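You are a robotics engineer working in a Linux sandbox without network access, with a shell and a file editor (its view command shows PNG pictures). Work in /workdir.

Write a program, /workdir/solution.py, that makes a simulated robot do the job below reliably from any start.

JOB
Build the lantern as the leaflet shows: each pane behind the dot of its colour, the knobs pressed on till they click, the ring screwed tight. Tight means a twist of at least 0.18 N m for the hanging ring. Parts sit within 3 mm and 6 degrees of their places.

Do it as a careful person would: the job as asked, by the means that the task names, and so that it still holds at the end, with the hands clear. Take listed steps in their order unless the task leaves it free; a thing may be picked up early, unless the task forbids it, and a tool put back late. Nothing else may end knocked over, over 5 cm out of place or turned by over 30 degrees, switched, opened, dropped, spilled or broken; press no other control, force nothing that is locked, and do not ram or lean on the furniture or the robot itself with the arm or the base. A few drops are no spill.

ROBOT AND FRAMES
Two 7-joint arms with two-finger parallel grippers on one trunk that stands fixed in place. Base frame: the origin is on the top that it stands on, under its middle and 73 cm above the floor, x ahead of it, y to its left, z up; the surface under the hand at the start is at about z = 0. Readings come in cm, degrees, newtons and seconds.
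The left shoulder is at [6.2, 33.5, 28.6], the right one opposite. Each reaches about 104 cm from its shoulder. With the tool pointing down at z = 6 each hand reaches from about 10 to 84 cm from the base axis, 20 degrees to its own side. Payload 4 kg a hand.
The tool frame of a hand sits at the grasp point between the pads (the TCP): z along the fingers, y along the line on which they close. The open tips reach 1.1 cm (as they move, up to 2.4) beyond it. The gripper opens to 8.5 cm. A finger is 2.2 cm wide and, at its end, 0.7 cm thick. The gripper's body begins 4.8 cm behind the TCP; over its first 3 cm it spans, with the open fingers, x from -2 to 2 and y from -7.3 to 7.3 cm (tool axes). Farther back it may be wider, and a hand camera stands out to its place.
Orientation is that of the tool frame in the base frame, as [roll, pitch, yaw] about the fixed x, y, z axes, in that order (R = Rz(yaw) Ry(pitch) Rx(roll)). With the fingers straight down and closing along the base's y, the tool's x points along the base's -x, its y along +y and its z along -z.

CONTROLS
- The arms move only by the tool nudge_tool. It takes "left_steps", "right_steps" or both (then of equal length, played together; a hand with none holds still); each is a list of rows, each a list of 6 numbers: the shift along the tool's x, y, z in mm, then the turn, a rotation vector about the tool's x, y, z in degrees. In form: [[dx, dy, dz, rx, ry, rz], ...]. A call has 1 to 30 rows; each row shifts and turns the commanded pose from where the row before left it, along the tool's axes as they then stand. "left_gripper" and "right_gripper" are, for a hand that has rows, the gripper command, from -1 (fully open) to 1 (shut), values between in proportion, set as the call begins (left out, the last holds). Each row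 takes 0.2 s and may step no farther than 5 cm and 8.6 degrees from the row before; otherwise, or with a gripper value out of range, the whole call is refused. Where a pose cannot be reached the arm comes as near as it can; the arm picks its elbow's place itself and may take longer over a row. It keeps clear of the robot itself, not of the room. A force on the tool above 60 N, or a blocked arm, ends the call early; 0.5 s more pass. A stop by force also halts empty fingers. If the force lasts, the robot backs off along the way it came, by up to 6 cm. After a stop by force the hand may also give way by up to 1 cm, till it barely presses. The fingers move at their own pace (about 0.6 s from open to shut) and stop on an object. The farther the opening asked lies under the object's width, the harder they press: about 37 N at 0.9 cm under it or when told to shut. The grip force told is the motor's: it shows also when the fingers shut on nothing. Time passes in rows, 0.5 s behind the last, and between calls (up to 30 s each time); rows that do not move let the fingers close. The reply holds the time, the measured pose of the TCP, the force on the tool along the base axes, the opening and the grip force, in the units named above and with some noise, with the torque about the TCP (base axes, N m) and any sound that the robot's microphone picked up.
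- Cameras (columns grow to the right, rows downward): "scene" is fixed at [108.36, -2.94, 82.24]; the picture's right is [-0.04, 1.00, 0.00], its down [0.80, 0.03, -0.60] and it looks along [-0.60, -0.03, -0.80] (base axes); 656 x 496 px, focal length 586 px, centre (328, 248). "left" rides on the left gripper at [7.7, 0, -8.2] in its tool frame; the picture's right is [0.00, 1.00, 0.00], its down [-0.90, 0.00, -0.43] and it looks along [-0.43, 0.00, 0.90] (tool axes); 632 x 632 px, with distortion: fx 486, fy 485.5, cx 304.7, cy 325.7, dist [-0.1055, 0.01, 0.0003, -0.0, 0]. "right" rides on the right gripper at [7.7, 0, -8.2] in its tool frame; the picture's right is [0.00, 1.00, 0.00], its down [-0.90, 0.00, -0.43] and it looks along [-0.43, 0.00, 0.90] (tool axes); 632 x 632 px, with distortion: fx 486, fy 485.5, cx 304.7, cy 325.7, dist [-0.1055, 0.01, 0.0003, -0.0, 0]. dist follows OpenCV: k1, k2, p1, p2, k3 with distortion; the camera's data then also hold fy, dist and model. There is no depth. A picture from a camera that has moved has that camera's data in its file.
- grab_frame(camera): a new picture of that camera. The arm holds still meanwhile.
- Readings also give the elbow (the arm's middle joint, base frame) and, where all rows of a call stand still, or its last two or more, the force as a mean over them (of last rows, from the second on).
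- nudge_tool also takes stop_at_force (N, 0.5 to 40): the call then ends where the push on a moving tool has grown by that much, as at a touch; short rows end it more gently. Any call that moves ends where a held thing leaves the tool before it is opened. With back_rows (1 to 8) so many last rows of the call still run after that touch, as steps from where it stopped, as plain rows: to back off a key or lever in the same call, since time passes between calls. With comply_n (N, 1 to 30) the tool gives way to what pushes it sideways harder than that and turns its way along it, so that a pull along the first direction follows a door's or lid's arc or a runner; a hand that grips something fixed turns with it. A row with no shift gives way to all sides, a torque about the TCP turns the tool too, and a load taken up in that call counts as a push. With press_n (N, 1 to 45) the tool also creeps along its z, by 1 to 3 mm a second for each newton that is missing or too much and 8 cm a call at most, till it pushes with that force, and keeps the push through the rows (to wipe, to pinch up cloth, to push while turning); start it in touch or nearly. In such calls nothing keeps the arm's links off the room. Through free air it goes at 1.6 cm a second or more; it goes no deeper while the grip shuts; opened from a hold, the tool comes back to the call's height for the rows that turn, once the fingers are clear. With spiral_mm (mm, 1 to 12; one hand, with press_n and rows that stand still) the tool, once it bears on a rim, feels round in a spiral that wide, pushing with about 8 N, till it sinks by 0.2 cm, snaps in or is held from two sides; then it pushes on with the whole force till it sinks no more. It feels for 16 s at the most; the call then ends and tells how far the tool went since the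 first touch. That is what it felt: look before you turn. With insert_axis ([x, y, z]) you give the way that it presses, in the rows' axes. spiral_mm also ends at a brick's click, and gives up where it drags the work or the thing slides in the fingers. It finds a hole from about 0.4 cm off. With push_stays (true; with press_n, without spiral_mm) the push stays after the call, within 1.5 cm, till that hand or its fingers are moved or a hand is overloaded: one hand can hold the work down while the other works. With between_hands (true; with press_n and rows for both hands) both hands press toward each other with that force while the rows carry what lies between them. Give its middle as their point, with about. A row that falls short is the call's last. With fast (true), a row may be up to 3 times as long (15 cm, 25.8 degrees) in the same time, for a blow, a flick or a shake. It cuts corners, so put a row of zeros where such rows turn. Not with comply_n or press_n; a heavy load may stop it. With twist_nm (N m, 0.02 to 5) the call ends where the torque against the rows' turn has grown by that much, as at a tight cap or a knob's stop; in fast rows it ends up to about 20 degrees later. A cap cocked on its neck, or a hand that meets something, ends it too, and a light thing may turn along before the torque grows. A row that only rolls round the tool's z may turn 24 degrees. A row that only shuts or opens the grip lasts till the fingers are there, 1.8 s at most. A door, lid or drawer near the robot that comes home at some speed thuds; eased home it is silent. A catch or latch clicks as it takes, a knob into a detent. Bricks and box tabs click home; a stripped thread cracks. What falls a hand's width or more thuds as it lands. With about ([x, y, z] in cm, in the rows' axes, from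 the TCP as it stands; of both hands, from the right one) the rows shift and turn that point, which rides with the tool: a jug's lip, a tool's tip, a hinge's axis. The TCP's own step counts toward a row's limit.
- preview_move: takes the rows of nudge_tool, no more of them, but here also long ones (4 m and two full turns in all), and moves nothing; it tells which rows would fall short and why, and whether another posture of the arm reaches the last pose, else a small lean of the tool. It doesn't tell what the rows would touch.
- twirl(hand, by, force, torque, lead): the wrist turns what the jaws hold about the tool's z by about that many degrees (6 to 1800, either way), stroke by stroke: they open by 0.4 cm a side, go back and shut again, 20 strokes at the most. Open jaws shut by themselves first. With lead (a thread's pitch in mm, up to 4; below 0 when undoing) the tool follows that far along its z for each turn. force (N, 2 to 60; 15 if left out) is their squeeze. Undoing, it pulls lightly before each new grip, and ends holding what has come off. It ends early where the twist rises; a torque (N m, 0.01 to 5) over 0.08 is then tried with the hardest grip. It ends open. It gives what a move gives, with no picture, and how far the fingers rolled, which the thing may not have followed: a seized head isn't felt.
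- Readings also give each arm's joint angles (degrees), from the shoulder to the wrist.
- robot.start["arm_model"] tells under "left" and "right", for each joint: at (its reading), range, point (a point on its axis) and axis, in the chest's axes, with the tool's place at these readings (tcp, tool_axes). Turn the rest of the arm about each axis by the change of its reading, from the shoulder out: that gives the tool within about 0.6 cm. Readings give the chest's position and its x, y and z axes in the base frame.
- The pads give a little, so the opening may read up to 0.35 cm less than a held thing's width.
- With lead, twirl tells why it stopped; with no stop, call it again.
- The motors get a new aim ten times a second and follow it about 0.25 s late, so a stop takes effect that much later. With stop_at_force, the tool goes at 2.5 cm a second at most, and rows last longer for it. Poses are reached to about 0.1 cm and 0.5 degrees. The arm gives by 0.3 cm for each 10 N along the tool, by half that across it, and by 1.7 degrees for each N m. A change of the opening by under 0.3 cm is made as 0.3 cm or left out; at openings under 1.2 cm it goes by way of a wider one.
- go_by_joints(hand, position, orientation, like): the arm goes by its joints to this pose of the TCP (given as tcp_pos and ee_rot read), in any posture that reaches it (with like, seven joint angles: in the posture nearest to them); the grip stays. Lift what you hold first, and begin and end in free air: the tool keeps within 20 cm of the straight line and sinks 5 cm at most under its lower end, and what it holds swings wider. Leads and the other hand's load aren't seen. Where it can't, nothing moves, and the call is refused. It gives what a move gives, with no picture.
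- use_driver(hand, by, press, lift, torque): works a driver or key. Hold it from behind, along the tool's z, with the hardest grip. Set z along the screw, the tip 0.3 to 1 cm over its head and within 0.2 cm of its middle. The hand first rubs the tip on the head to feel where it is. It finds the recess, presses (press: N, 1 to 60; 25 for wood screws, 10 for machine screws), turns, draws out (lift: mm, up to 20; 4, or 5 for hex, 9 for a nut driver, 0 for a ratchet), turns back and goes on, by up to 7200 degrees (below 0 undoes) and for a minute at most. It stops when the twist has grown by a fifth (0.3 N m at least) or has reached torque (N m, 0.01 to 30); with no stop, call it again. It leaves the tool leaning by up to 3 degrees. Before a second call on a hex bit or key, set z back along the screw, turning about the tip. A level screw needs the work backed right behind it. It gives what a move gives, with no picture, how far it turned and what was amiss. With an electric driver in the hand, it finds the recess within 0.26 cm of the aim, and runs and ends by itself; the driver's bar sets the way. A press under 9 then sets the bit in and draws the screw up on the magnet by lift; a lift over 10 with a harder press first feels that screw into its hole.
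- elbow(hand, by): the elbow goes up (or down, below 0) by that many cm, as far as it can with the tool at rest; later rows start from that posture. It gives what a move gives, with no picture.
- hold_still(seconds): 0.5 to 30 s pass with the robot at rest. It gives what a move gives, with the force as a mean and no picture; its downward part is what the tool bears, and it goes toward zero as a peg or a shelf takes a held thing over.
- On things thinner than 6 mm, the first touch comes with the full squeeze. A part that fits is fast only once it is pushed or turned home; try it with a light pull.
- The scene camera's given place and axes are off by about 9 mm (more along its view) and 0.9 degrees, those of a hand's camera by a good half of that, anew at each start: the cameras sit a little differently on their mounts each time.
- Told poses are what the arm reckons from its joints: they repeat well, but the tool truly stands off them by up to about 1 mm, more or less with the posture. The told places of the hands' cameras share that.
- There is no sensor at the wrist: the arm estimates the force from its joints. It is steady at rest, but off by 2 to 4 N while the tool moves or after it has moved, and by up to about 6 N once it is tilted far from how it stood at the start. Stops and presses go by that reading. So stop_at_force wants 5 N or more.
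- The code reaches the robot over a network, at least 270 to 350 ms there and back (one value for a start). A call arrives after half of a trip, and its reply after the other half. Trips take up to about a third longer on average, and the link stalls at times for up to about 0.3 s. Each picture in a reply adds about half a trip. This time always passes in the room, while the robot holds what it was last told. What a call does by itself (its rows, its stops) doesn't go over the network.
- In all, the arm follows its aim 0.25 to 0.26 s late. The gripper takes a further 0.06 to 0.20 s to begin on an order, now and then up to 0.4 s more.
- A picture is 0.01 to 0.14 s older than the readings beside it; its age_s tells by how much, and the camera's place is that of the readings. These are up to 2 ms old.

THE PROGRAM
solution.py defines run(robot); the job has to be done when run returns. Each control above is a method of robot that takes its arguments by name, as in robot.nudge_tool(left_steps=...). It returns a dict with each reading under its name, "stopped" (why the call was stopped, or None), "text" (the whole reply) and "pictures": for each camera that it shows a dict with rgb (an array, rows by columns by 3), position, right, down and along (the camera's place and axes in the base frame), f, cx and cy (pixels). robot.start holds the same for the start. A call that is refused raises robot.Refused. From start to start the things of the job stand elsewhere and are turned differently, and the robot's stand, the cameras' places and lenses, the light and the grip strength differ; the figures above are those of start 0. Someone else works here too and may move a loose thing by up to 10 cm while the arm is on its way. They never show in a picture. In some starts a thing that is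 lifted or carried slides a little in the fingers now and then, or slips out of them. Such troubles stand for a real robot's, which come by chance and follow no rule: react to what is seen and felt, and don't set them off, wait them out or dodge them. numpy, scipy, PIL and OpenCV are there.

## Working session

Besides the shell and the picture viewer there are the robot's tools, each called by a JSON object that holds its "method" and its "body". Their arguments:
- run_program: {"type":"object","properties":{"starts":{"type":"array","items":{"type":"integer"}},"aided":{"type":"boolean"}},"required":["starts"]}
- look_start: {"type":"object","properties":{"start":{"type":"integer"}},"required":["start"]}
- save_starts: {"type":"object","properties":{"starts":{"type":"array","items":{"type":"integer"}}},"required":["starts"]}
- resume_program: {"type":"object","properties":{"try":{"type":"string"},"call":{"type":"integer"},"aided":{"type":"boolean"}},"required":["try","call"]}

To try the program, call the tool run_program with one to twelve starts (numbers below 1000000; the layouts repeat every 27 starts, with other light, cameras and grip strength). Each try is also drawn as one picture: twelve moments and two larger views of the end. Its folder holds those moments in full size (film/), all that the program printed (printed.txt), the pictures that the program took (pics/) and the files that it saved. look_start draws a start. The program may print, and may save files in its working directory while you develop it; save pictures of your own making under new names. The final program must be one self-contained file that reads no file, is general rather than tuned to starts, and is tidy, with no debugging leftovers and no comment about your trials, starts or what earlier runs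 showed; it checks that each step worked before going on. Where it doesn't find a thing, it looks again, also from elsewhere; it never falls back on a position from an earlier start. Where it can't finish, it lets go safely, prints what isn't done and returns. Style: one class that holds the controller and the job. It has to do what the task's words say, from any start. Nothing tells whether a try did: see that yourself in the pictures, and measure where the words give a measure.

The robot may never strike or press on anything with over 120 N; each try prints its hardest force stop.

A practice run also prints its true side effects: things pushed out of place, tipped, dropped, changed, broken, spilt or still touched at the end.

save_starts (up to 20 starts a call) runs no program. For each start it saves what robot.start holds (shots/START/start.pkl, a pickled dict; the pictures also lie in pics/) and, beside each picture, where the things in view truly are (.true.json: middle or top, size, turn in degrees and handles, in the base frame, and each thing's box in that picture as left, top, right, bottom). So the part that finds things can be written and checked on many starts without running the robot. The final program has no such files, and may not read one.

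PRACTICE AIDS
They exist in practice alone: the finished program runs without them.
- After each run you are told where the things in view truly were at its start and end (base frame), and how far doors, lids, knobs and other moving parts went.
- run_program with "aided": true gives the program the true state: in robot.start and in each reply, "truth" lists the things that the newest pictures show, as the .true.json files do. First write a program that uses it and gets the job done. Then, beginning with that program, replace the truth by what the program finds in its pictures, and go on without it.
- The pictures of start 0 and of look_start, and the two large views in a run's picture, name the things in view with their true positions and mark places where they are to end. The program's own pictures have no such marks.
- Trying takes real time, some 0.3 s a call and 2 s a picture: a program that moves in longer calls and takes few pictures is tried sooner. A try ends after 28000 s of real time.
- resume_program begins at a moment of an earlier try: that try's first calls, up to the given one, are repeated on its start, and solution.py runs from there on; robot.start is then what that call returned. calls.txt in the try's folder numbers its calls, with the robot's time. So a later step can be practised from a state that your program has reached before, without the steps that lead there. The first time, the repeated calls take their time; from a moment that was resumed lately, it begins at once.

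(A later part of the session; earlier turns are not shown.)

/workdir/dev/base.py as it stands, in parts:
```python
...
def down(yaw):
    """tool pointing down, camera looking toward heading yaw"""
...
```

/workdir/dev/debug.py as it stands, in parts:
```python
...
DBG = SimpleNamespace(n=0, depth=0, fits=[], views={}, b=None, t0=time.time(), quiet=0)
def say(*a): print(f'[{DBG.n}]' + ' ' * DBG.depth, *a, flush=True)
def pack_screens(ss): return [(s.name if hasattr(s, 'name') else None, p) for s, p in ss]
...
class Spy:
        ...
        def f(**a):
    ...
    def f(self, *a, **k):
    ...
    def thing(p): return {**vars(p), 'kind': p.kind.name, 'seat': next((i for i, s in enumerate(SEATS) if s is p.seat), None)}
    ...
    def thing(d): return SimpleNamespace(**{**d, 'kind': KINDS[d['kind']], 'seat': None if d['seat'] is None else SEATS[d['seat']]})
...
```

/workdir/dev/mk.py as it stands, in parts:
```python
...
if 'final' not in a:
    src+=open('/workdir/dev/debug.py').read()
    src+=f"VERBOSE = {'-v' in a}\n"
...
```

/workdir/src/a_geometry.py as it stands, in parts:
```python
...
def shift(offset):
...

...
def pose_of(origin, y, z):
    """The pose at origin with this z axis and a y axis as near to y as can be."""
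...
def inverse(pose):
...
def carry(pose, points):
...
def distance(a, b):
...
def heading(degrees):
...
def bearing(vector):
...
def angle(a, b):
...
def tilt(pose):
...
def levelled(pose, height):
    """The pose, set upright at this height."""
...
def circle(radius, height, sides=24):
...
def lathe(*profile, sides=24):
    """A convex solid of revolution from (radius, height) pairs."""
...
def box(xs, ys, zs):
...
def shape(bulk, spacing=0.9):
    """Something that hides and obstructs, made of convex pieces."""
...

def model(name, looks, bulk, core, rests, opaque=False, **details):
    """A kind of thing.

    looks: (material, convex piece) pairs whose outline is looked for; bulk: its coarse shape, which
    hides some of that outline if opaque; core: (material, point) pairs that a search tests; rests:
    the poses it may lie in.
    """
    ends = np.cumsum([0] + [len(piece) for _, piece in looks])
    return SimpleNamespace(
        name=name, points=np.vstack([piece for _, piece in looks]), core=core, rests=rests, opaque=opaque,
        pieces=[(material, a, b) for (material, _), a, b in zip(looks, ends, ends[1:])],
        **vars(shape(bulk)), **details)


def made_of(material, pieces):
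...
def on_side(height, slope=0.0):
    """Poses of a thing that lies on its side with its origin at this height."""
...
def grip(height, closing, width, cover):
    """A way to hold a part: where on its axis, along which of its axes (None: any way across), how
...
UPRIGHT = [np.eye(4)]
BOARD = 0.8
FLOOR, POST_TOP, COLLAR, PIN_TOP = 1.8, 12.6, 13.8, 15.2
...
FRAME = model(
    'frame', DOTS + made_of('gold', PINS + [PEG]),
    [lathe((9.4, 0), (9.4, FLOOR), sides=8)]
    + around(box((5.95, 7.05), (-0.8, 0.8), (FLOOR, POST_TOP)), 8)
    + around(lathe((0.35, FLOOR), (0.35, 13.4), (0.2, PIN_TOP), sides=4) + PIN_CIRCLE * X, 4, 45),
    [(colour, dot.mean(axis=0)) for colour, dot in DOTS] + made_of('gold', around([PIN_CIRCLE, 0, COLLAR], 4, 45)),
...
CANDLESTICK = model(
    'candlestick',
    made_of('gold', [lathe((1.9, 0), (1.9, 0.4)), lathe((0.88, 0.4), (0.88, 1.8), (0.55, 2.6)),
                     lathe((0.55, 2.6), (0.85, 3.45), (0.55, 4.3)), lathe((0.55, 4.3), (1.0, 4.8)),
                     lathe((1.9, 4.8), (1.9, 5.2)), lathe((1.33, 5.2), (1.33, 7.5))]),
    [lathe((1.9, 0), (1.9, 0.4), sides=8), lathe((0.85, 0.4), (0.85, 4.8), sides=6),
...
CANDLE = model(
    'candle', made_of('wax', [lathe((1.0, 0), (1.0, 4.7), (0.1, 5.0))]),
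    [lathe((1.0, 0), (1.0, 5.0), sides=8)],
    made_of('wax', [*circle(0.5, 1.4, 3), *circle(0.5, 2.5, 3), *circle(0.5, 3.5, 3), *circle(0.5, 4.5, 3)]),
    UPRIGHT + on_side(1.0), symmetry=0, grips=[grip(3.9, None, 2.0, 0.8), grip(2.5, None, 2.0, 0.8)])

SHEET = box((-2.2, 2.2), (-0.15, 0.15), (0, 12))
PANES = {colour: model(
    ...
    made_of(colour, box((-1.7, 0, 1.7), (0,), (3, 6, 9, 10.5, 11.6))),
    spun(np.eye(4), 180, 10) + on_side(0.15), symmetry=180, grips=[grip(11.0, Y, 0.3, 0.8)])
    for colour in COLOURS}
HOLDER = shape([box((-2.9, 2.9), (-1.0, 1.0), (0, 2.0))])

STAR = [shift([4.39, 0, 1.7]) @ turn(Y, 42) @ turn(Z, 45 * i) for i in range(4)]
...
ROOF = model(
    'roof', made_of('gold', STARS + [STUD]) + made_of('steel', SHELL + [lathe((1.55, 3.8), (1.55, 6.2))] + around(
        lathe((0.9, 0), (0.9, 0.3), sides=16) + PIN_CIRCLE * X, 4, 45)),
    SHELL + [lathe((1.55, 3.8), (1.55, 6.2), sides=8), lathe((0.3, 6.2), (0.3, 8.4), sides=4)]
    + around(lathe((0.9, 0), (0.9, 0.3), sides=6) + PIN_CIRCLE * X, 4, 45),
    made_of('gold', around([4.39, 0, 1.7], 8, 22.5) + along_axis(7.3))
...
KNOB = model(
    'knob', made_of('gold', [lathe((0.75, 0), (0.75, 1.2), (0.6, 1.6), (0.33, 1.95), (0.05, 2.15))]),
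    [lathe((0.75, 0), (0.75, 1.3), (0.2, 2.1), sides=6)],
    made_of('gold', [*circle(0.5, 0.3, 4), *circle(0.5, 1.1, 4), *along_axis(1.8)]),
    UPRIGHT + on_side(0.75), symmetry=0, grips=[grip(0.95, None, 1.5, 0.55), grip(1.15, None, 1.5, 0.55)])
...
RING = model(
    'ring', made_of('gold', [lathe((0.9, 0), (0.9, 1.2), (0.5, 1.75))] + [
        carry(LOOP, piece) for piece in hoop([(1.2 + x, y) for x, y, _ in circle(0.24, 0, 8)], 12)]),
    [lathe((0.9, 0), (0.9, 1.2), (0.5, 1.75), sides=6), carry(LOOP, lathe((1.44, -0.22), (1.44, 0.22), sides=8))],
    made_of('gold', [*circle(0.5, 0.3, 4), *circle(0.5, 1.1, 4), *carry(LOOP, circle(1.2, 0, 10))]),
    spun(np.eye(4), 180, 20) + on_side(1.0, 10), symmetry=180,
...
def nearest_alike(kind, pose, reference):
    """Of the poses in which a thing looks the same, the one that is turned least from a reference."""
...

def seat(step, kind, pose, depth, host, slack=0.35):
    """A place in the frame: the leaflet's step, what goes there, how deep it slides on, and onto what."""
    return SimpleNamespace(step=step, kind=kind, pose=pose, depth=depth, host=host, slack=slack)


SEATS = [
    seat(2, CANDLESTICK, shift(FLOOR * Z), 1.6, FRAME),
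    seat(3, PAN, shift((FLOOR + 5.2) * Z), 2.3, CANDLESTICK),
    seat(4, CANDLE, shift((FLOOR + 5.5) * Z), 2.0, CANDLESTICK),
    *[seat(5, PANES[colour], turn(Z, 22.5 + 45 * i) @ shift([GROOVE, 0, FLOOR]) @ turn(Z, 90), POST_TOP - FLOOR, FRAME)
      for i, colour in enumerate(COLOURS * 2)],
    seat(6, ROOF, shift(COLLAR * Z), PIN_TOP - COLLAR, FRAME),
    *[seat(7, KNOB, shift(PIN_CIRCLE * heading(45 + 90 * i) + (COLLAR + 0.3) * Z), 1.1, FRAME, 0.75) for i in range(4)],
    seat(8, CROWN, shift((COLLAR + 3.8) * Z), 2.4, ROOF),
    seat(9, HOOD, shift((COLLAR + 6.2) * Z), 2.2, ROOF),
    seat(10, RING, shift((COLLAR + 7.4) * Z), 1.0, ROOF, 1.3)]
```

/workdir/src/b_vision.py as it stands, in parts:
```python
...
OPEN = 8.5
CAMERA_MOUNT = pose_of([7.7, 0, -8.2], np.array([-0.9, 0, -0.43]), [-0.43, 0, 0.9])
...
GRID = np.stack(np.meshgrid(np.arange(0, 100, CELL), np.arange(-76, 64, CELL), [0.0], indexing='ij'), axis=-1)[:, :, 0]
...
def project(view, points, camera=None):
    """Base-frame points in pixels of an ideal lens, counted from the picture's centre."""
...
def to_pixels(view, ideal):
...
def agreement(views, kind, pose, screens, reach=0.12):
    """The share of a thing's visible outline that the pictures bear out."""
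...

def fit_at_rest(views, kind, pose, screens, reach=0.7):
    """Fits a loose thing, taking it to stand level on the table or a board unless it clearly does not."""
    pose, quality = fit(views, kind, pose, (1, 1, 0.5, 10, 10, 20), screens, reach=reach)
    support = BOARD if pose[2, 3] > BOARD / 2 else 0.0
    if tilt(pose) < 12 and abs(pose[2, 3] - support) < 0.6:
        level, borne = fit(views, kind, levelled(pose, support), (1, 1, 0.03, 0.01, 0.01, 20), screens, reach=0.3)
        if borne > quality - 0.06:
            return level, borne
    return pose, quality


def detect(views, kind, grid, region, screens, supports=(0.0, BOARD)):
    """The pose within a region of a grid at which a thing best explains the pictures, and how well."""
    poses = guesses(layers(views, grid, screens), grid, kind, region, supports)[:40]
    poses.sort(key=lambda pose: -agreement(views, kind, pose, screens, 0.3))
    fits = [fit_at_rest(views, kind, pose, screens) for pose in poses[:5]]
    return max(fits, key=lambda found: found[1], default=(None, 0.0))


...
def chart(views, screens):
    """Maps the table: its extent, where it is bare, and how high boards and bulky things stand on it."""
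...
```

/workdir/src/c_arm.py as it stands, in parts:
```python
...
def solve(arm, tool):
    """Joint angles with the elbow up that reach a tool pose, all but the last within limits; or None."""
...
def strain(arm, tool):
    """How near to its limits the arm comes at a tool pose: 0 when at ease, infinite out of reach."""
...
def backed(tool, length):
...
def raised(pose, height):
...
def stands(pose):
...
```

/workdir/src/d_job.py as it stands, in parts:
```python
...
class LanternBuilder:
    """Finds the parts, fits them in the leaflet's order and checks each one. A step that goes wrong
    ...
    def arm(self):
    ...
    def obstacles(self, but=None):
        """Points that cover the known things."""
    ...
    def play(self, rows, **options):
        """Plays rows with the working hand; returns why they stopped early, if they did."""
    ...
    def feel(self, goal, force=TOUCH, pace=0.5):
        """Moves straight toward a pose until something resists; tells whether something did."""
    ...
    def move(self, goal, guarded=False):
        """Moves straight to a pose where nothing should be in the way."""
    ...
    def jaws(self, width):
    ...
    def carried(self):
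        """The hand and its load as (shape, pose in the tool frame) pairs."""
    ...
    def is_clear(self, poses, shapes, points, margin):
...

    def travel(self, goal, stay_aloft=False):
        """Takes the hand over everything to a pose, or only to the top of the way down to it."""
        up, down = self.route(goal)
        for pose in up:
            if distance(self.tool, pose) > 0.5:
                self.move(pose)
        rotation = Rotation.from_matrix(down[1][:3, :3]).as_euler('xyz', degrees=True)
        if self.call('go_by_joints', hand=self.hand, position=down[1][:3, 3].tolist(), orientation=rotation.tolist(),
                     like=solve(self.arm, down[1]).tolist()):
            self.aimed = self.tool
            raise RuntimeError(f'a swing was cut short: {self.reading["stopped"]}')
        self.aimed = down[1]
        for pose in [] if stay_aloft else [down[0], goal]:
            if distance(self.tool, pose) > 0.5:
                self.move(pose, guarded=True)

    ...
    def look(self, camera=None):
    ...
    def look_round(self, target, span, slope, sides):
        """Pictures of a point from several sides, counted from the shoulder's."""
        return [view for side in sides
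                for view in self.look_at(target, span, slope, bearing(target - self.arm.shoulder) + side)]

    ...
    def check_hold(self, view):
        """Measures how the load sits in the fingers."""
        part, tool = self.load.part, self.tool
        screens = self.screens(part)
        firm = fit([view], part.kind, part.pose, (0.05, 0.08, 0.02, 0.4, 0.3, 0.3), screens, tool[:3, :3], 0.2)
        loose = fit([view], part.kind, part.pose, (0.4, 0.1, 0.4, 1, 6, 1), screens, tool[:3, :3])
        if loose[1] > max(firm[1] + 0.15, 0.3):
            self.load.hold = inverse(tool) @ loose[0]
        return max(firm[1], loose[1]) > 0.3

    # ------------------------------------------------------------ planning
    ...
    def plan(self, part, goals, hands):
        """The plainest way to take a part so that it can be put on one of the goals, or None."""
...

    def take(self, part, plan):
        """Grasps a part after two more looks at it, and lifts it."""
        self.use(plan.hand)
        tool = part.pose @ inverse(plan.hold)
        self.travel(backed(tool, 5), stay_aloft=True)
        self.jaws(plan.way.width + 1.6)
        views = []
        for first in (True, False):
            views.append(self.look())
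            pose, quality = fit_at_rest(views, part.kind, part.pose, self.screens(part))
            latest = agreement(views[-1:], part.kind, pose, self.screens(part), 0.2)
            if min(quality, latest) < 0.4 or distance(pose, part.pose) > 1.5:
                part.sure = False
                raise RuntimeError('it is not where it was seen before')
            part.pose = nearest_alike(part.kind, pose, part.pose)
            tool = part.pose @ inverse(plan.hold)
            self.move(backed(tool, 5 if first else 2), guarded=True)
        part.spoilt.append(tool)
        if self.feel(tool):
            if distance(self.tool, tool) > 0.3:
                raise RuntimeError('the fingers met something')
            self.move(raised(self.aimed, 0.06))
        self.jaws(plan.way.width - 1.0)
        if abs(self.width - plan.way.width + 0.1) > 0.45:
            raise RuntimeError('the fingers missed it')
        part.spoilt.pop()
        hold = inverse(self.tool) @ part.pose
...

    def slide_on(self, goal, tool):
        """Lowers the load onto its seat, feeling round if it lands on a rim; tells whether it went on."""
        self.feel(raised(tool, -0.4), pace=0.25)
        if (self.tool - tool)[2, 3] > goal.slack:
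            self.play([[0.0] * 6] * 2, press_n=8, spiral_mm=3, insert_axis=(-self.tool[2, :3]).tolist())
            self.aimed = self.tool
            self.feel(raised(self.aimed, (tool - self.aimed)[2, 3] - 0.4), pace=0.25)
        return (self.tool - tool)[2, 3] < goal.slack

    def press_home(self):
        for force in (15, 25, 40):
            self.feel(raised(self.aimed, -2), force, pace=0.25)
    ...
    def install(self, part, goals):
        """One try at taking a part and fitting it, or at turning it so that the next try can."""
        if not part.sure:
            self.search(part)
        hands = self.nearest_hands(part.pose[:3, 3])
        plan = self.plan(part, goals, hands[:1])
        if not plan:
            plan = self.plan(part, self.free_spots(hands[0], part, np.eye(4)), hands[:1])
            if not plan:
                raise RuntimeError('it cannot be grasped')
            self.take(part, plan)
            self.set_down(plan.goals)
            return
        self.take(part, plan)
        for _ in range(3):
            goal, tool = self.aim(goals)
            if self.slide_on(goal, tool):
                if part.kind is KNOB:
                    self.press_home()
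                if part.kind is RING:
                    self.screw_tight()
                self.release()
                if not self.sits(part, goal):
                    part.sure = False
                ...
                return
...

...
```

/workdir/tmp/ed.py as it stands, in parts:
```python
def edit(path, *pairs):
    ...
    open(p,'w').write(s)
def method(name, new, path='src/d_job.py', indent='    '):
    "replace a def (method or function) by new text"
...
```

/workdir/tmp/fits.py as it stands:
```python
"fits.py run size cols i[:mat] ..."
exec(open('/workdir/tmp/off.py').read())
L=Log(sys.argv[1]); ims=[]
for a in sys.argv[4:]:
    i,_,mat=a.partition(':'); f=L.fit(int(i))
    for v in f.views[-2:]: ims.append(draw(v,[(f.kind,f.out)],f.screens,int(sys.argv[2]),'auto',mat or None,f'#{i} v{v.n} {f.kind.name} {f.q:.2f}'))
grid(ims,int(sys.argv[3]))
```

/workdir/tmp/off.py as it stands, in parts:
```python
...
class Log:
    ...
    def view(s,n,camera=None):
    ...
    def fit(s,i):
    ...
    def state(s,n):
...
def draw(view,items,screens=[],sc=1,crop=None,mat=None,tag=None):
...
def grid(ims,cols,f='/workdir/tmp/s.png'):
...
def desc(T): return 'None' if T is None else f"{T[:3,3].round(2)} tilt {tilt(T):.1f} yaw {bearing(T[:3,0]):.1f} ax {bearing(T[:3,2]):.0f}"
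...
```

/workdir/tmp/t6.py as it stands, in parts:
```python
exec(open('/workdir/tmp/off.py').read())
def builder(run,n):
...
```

```bash
cd /workdir && python tmp/fits.py 012_start7 300 4 284 284:wax 286 286:wax 288 289 289:wax 291 292 292:wax
```

```text
(no output)
```

View /workdir/tmp/s.png

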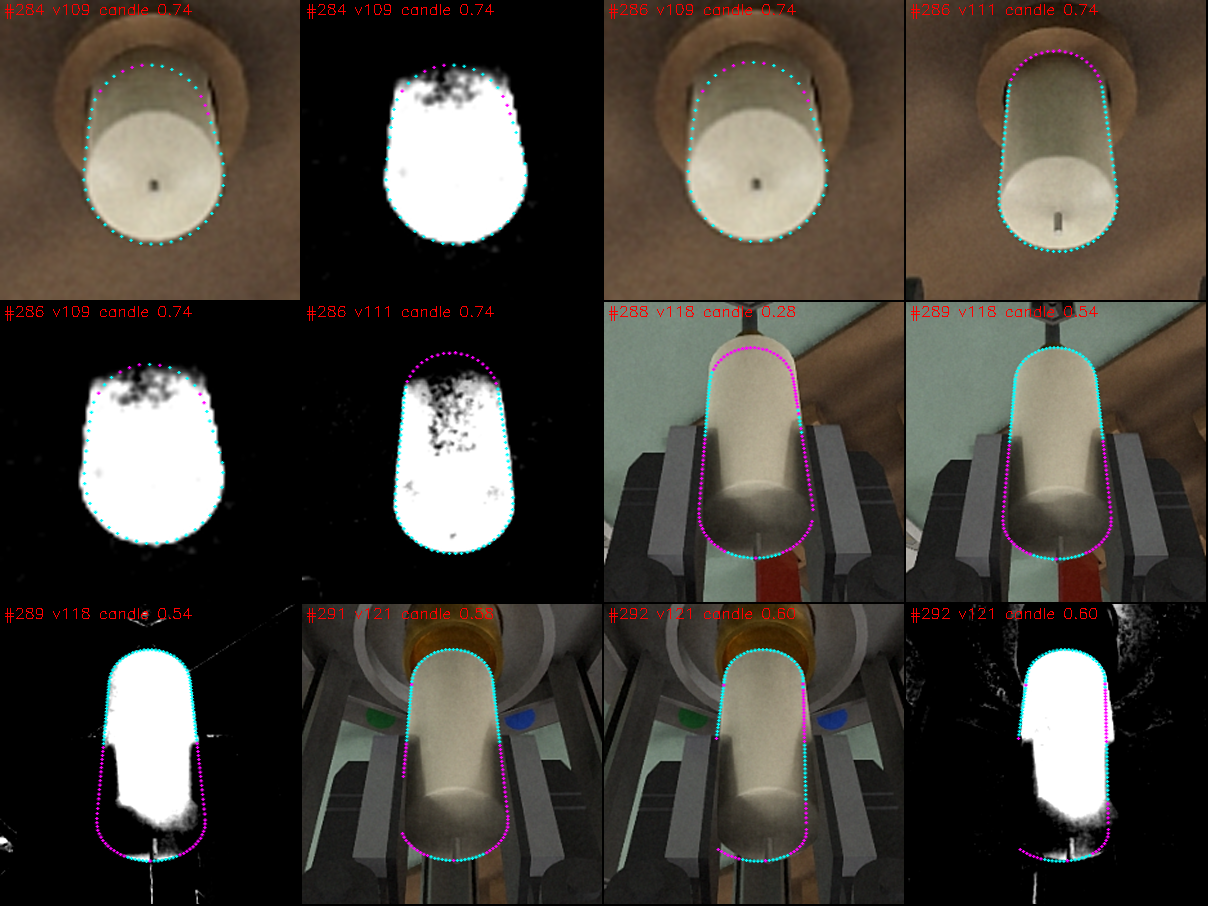

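```bash
cd /workdir && cat > tmp/t7.py <<'E'
exec(open('/workdir/tmp/off.py').read())
ims=[]
for run,vs,xy in (('012_start7',(109,111),(29.6,7.7)),('012_start0',(109,111),(25.4,18.03))):
    L=Log(run)
    near=sorted(L.d['views'],key=lambda n:0)
    st=L.state(105)
    c=[]
    for n in sorted(L.d['views']):
        if n>112: break
        d=L.d['views'][n]
        if d['name']=='scene': continue
        v=L.view(n); v.camera=v.told@st['d']['mounts'][v.name]
        p=to_pixels(v,project(v,np.array([*xy,2.0])))
        if p.min()>50 and p.max()<580 and (n>100 or n<63): c.append((angle(v.camera[:3,3]-[*xy,2],Z),n,v,p))
    c.sort(key=lambda x:-x[0])
    for a,n,v,p in c[:3]+[x for x in c if x[1]==111]:
        r=int(3.5*v.focus[0]/np.linalg.norm(v.camera[:3,3]-[*xy,2])); x0,y0=(p-r).astype(int).clip(0,632-2*r); sc=300/(2*r)
        im=cv2.resize(v.rgb[y0:y0+2*r,x0:x0+2*r,::-1],(300,300),interpolation=cv2.INTER_CUBIC)
        for h,col in ((.8,(255,0,0)),(1.8,(0,255,0)),(2.3,(0,0,255))):
            for q in to_pixels(v,project(v,circle(1.6,h,24)+[*xy,0])): cv2.circle(im,tuple(((q-[x0,y0]+.5)*sc).astype(int)),1,col,-1)
        for q in to_pixels(v,project(v,circle(1.,5.8,24)+[*xy,0])): cv2.circle(im,tuple(((q-[x0,y0]+.5)*sc).astype(int)),1,(255,0,255),-1)
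        cv2.putText(im,f'{n} {a:.0f}',(3,14),0,.5,(0,0,255),1); ims.append(im)
grid(ims,4)
E
python tmp/t7.py; grep -h "= spot candle " runs/012_start*/printed.txt | grep "^\[6"
```

```text
[63]  = spot candle True (25.39 18.04 0.83 tilt 0.0 yaw -13.4 ax 50) q 0.85 [2.5s cpu, sim 156.8, real 267]
[61]  = spot candle True (28.82 15.52 0.82 tilt 0.0 yaw -2.1 ax 2) q 0.61 [2.0s cpu, sim 153.8, real 254]
[60]  = spot candle True (40.08 12.46 0.81 tilt 0.0 yaw 1.6 ax 61) q 0.75 [2.3s cpu, sim 147.2, real 224]
[63]  = spot candle True (29.65 7.74 0.80 tilt 0.0 yaw -5.6 ax 113) q 0.68 [2.4s cpu, sim 157.7, real 266]
```

View /workdir/tmp/s.png

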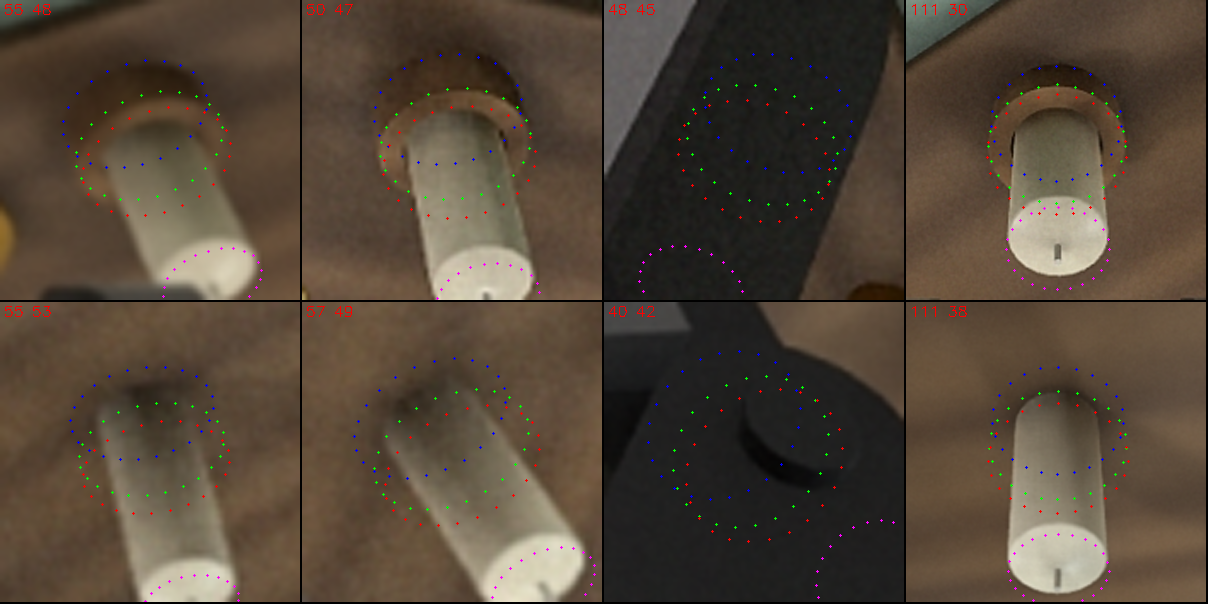

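```bash
cd /workdir && cat > tmp/t8.py <<'E'
exec(open('/workdir/tmp/off.py').read())
for run,xy in (('012_start7',(29.6,7.7)),('012_start0',(25.4,18.03)),('012_start5',(40.1,12.5))):
    L=Log(run); st=L.state(sorted(int(f.split('_')[-1][:-2]) for f in glob.glob(L.dir+'/**/state_*',recursive=True))[2])
    vs=[]
    for n in sorted(L.d['views']):
        if n>st['n']+7: break
        if L.d['views'][n]['name']!='left': continue
        v=L.view(n); v.camera=v.told@st['d']['mounts'][v.name]
        if agreement([v],CANDLE,shift([*xy,.8]),[],.3)>.45: vs.append(v)
    sock=shape([lathe((1.6,0),(1.6,1.3),sides=8)])
    for h in (4.4,4.5,4.6,4.7):
        K=model('c',made_of('wax',[lathe((1,0),(1,h))]),CANDLE.bulk,CANDLE.core,UPRIGHT)
        p,q=fit(vs,K,shift([*xy,.8]),(1,1,.01,.01,.01,1),[(sock,shift([*xy,.8]))])
        p2,q2=fit(vs[-2:],K,shift([*xy,.8]),(1,1,.01,10,10,1),[(sock,shift([*xy,.8]))])
        print(run,len(vs),h,desc(p),'%.2f'%q,'|',desc(p2),'%.2f'%q2)
E
python tmp/t8.py
```

```text
012_start7 13 4.4 [29.6   7.73  0.81] tilt 0.0 yaw 0.0 ax 149 0.85 | [29.6   7.76  0.8 ] tilt 1.3 yaw -0.0 ax 89 0.89
012_start7 13 4.5 [29.61  7.72  0.81] tilt 0.0 yaw 0.2 ax 152 0.96 | [29.6   7.71  0.8 ] tilt 0.8 yaw 0.0 ax 88 0.92
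012_start7 13 4.6 [29.62  7.7   0.8 ] tilt 0.0 yaw 0.2 ax -176 0.97 | [29.61  7.61  0.8 ] tilt 1.2 yaw 0.0 ax 90 0.92
012_start7 13 4.7 [29.63  7.68  0.79] tilt 0.0 yaw 0.2 ax -88 0.95 | [29.61  7.49  0.8 ] tilt 2.1 yaw 0.1 ax 92 0.92
012_start0 10 4.4 [25.26 18.21  0.81] tilt 0.0 yaw -0.1 ax -158 0.75 | [25.27 18.22  0.8 ] tilt 1.5 yaw 0.0 ax 149 0.87
012_start0 10 4.5 [25.3  18.16  0.81] tilt 0.0 yaw -0.1 ax -167 0.86 | [25.35 18.14  0.8 ] tilt 1.4 yaw 0.1 ax 147 0.92
012_start0 10 4.6 [25.35 18.11  0.81] tilt 0.0 yaw -0.1 ax 175 0.93 | [25.43 18.05  0.8 ] tilt 1.8 yaw 0.0 ax 140 0.93
012_start0 10 4.7 [25.41 18.06  0.8 ] tilt 0.0 yaw -0.2 ax -160 0.97 | [25.54 17.95  0.8 ] tilt 2.7 yaw 0.0 ax 140 0.93
012_start5 15 4.4 [40.08 12.5   0.81] tilt 0.0 yaw -0.2 ax 112 0.72 | [40.13 12.51  0.8 ] tilt 3.3 yaw -0.2 ax -173 0.92
012_start5 15 4.5 [40.08 12.5   0.81] tilt 0.0 yaw -0.2 ax 107 0.88 | [40.16 12.51  0.8 ] tilt 2.7 yaw -0.2 ax -173 0.92
012_start5 15 4.6 [40.08 12.49  0.82] tilt 0.0 yaw -0.2 ax 102 0.95 | [40.2  12.51  0.8 ] tilt 2.3 yaw -0.1 ax -173 0.93
012_start5 15 4.7 [40.09 12.49  0.8 ] tilt 0.0 yaw -0.1 ax -52 0.96 | [40.22 12.51  0.8 ] tilt 1.8 yaw -0.1 ax -173 0.93
```

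```bash
cd /workdir && python - <<'E'
exec(open('/workdir/tmp/ed.py').read())
edit('src/a_geometry.py',
"def model(name, looks, bulk, core, rests, opaque=False, **details):", "def model(name, looks, bulk, core, rests, opaque=False, holder=None, **details):",
"    the poses it may lie in.\n", "    the poses it may lie in; holder: the shape of what it may stand in.\n",
"core=core, rests=rests, opaque=opaque,\n", "core=core, rests=rests, opaque=opaque,\n        holder=holder,\n",
"made_of('wax', [lathe((1.0, 0), (1.0, 4.7), (0.1, 5.0))])", "made_of('wax', [lathe((1.0, 0), (1.0, 4.65))])",
"    UPRIGHT + on_side(1.0), symmetry=0, grips=[grip(3.9,", "    UPRIGHT + on_side(1.0), holder=shape([lathe((1.6, 0), (1.6, 1.3), sides=8)]), symmetry=0,\n    grips=[grip(3.9,",
"on_side(0.15), symmetry=180,", "on_side(0.15), holder=HOLDER, symmetry=180,",
"HOLDER = shape([box((-2.9, 2.9), (-1.0, 1.0), (0, 2.0))])\n", "",
"SHEET = box(", "HOLDER = shape([box((-2.9, 2.9), (-1.0, 1.0), (0, 2.0))])\nSHEET = box(",
"def seat(step, kind, pose, depth, host, slack=0.35):", "def seat(step, kind, pose, depth, host):",
"depth=depth, host=host, slack=slack)", "depth=depth, host=host)",
"1.1, FRAME, 0.75)", "1.1, FRAME)", "1.0, ROOF, 1.3)", "1.0, ROOF)",
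"shift((FLOOR + 5.5) * Z), 2.0, CANDLESTICK", "shift((FLOOR + 5.9) * Z), 1.6, CANDLESTICK")
method('fit_at_rest', '''
def with_holder(kind, pose, screens):
    """The screens, and the holder that may hide the foot of a standing thing."""
    return screens + [(kind.holder, pose)] * bool(kind.holder and stands(pose))


def fit_at_rest(views, kind, pose, screens, reach=0.7):
    """Fits a loose thing, taking it to stand level on the table or a board unless it clearly does not."""
    screens = with_holder(kind, pose, screens)
    pose, quality = fit(views, kind, pose, (1, 1, 0.5, 10, 10, 20), screens, reach=reach)
    support = BOARD if pose[2, 3] > BOARD / 2 else 0.0
    if tilt(pose) < 12 and abs(pose[2, 3] - support) < 0.6:
        level, borne = fit(views, kind, levelled(pose, support), (1, 1, 0.03, 0.01, 0.01, 20), screens, reach=0.3)
        if borne > quality - 0.06:
            return level, borne
    return pose, quality
''', 'src/b_vision.py', '')
edit('src/b_vision.py', "-agreement(views, kind, pose, screens, 0.3))", "-agreement(views, kind, pose, with_holder(kind, pose, screens), 0.3))")
method('look_at', '''
    def look_at(self, target, span, slope=75, sides=()):
        """A picture of a point from about this far and this steeply, if possible looking toward one of sides."""
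        options, points = [], self.obstacles(self.load and self.load.part)
        for pitch, yaw in itertools.product((slope, slope - 15, slope + 15), range(0, 360, 20)):
            along = math.cos(math.radians(pitch)) * heading(yaw) - math.sin(math.radians(pitch)) * Z
            tool = pose_of(target - span * along, heading(yaw), along) @ inverse(CAMERA_MOUNT)
            if strain(self.arm, tool) < math.inf and self.is_clear([tool], self.carried(), points, 2.5):
                swing = np.abs(solve(self.arm, tool) - self.joints).max()
                detour = min((angle(heading(yaw), heading(side)) + swing / 8 for side in sides), default=swing)
                options.append((abs(pitch - slope) / 20 + detour / 90 + strain(self.arm, tool), tool))
        if not options:
            return []
        self.travel(min(options, key=lambda option: option[0])[1])
        return [self.look()]
''')
edit('src/d_job.py', "bearing(target - self.arm.shoulder) + side)]", "[bearing(target - self.arm.shoulder) + side])]",
"""        self.travel(backed(tool, 5), stay_aloft=True)
        self.jaws(plan.way.width + 1.6)
        views = []
        for first in (True, False):
            views.append(self.look())
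            pose, quality = fit_at_rest(views, part.kind, part.pose, self.screens(part))
            latest = agreement(views[-1:], part.kind, pose, self.screens(part), 0.2)
            if min(quality, latest) < 0.4 or distance(pose, part.pose) > 1.5:
                part.sure = False
                raise RuntimeError('it is not where it was seen before')
            part.pose = nearest_alike(part.kind, pose, part.pose)
            tool = part.pose @ inverse(plan.hold)
            self.move(backed(tool, 5 if first else 2), guarded=True)
        part.spoilt.append(tool)
""", """        self.jaws(OPEN)
        across = [bearing(sign * tool[:3, 1]) for sign in (1, -1)]
        views = self.look_at(carry(part.pose, part.kind.corners.mean(axis=0)), 30, 65, across)
        tool = self.refine(part, views) @ inverse(plan.hold)
        self.travel(backed(tool, 5), width=plan.way.width + 1.6)
        tool = self.refine(part, views + [self.look()]) @ inverse(plan.hold)
        self.move(backed(tool, 2.5), guarded=True)
        part.spoilt.append(tool)
""",
"    def take(self, part, plan):", '''    def refine(self, part, views):
        """Corrects a loose part's pose from pictures, the last of which has to show it still there."""
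        if views:
            pose, quality = fit_at_rest(views, part.kind, part.pose, self.screens(part))
            latest = agreement(views[-1:], part.kind, pose, with_holder(part.kind, pose, self.screens(part)), 0.2)
            if min(quality, latest) < 0.4 or distance(pose, part.pose) > 1.5:
                part.sure = False
                raise RuntimeError('it is not where it was seen before')
            part.pose = nearest_alike(part.kind, pose, part.pose)
        return part.pose

    def take(self, part, plan):''',
"def travel(self, goal, stay_aloft=False):", "def travel(self, goal, stay_aloft=False, width=None):",
"        self.aimed = down[1]\n", "        self.aimed = down[1]\n        if width:\n            self.jaws(width)\n",
"        return max(firm[1], loose[1]) > 0.3\n", "        return self.width > self.load.width - 0.5 and (self.load.width > 0.6 or max(firm[1], loose[1]) > 0.15)\n",
"                if part.kind is KNOB:\n", "                if part.kind in (KNOB, CANDLE):\n")
method('slide_on', '''
    def slide_on(self, goal, tool):
        """Lowers the load onto its seat, feeling round if it lands on a rim; tells whether it went on."""
        rim = goal.depth - (0.35 if goal.kind is not RING else -0.3)
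        self.feel(raised(tool, -0.4), pace=0.25)
        if (self.tool - tool)[2, 3] > rim:
            self.play([[0.0] * 6] * 2, press_n=8, spiral_mm=3, insert_axis=(-self.tool[2, :3]).tolist())
            self.aimed = self.tool
            self.feel(raised(self.aimed, (tool - self.aimed)[2, 3] - 0.4), pace=0.25)
        return (self.tool - tool)[2, 3] < rim
''')
edit('dev/debug.py', "def say(*a): print(f'[{DBG.n}]' + ' ' * DBG.depth, *a, flush=True)",
"""_print = print
LOGF = open('log.txt', 'w')
def say(*a): _print(f'[{DBG.n}]' + ' ' * DBG.depth, *a, flush=True, file=LOGF)
def print(*a): say('PRINT', *a); _print(f'[{DBG.n}]', str(a[0])[:110] if 'Trace' not in str(a[0]) else a[0])""")
E
python dev/mk.py -v; python - <<'E'
exec(open('/workdir/tmp/off.py').read())
for run in ('011_start4',):
    L=Log(run); n=sorted(int(f.split('_')[-1][:-2]) for f in glob.glob(L.dir+'/**/state_*',recursive=True))[0]; st=L.state(n)
    b=LanternBuilder.__new__(LanternBuilder); vars(b).update(st['d']); b.load=None; b.holders=[]; b.parts=[]
    b.frame=SimpleNamespace(kind=FRAME,pose=st['frame']['pose'],seat=None)
    views=[L.view(k) for k in [k for k in sorted(L.d['views']) if k<=n][:-12]]
    for v in views: v.camera=v.told@b.mounts[v.name]
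    b.table=chart(views,b.screens())
    b.parts = [SimpleNamespace(kind=place.kind, pose=None, seat=None, sure=False, spoilt=[]) for place in SEATS if place.step==5]
    for part in b.parts:
        t=time.time(); region = (b.table.top & (b.table.heights < 2))
        part.pose,q=detect(views[1:],part.kind,GRID,region,b.screens(part)); print(part.kind.name,desc(part.pose),'%.2f %.1fs'%(q,time.time()-t))
        if 'pane' in part.kind.name: b.holders.append(part.pose)
    print([(v.n,v.name) for v in views], b.mounts)
    ims=[draw(v,[(p.kind,p.pose) for p in b.parts],b.screens()) for v in views if v.name=='right']
    grid(ims[1:7],3)
E
```

```text
red pane [ 36.19 -34.32   0.79] tilt 0.0 yaw 89.8 ax -82 0.66 2.0s
yellow pane [ 41.97 -41.35   0.78] tilt 0.0 yaw 89.5 ax 3 0.74 2.0s
green pane [ 41.94 -31.51   0.76] tilt 0.0 yaw 91.3 ax -1 0.71 2.1s
blue pane [ 36.09 -44.35   0.79] tilt 0.0 yaw 89.9 ax -66 0.71 2.1s
red pane [ 47.64 -34.37   0.96] tilt 0.8 yaw 91.6 ax -8 0.76 2.1s
yellow pane [ 53.54 -41.35   0.79] tilt 0.0 yaw 89.2 ax -3 0.70 2.2s
green pane [ 53.53 -31.52   0.79] tilt 0.0 yaw 91.4 ax 6 0.60 2.3s
blue pane [ 47.75 -44.34   0.78] tilt 0.0 yaw 90.2 ax -3 0.63 2.3s
[(3, 'scene'), (5, 'right'), (7, 'right'), (9, 'right'), (11, 'right'), (13, 'right'), (15, 'right'), (17, 'right'), (19, 'right'), (21, 'right'), (24, 'left'), (26, 'left'), (28, 'left'), (30, 'left'), (32, 'left'), (34, 'left')] {'left': array([[ 0.99997291,  0.00246359,  0.00693565, -0.29906424],
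       [-0.00246025,  0.99999685, -0.00049033, -0.10479833],
       [-0.00693683,  0.00047326,  0.99997583,  0.11661575],
       [ 0.        ,  0.        ,  0.        ,  1.        ]]), 'right': array([[ 0.99992827, -0.01197673,  0.00013894, -0.38586828],
       [ 0.01197717,  0.99992124, -0.0037491 ,  0.02969796],
       [-0.00009403,  0.00375049,  0.99999296,  1.24751682],
       [ 0.        ,  0.        ,  0.        ,  1.        ]]), 'scene': array([[1., 0., 0., 0.],
       [0., 1., 0., 0.],
       [0., 0., 1., 0.],
       [0., 0., 0., 1.]])}
```

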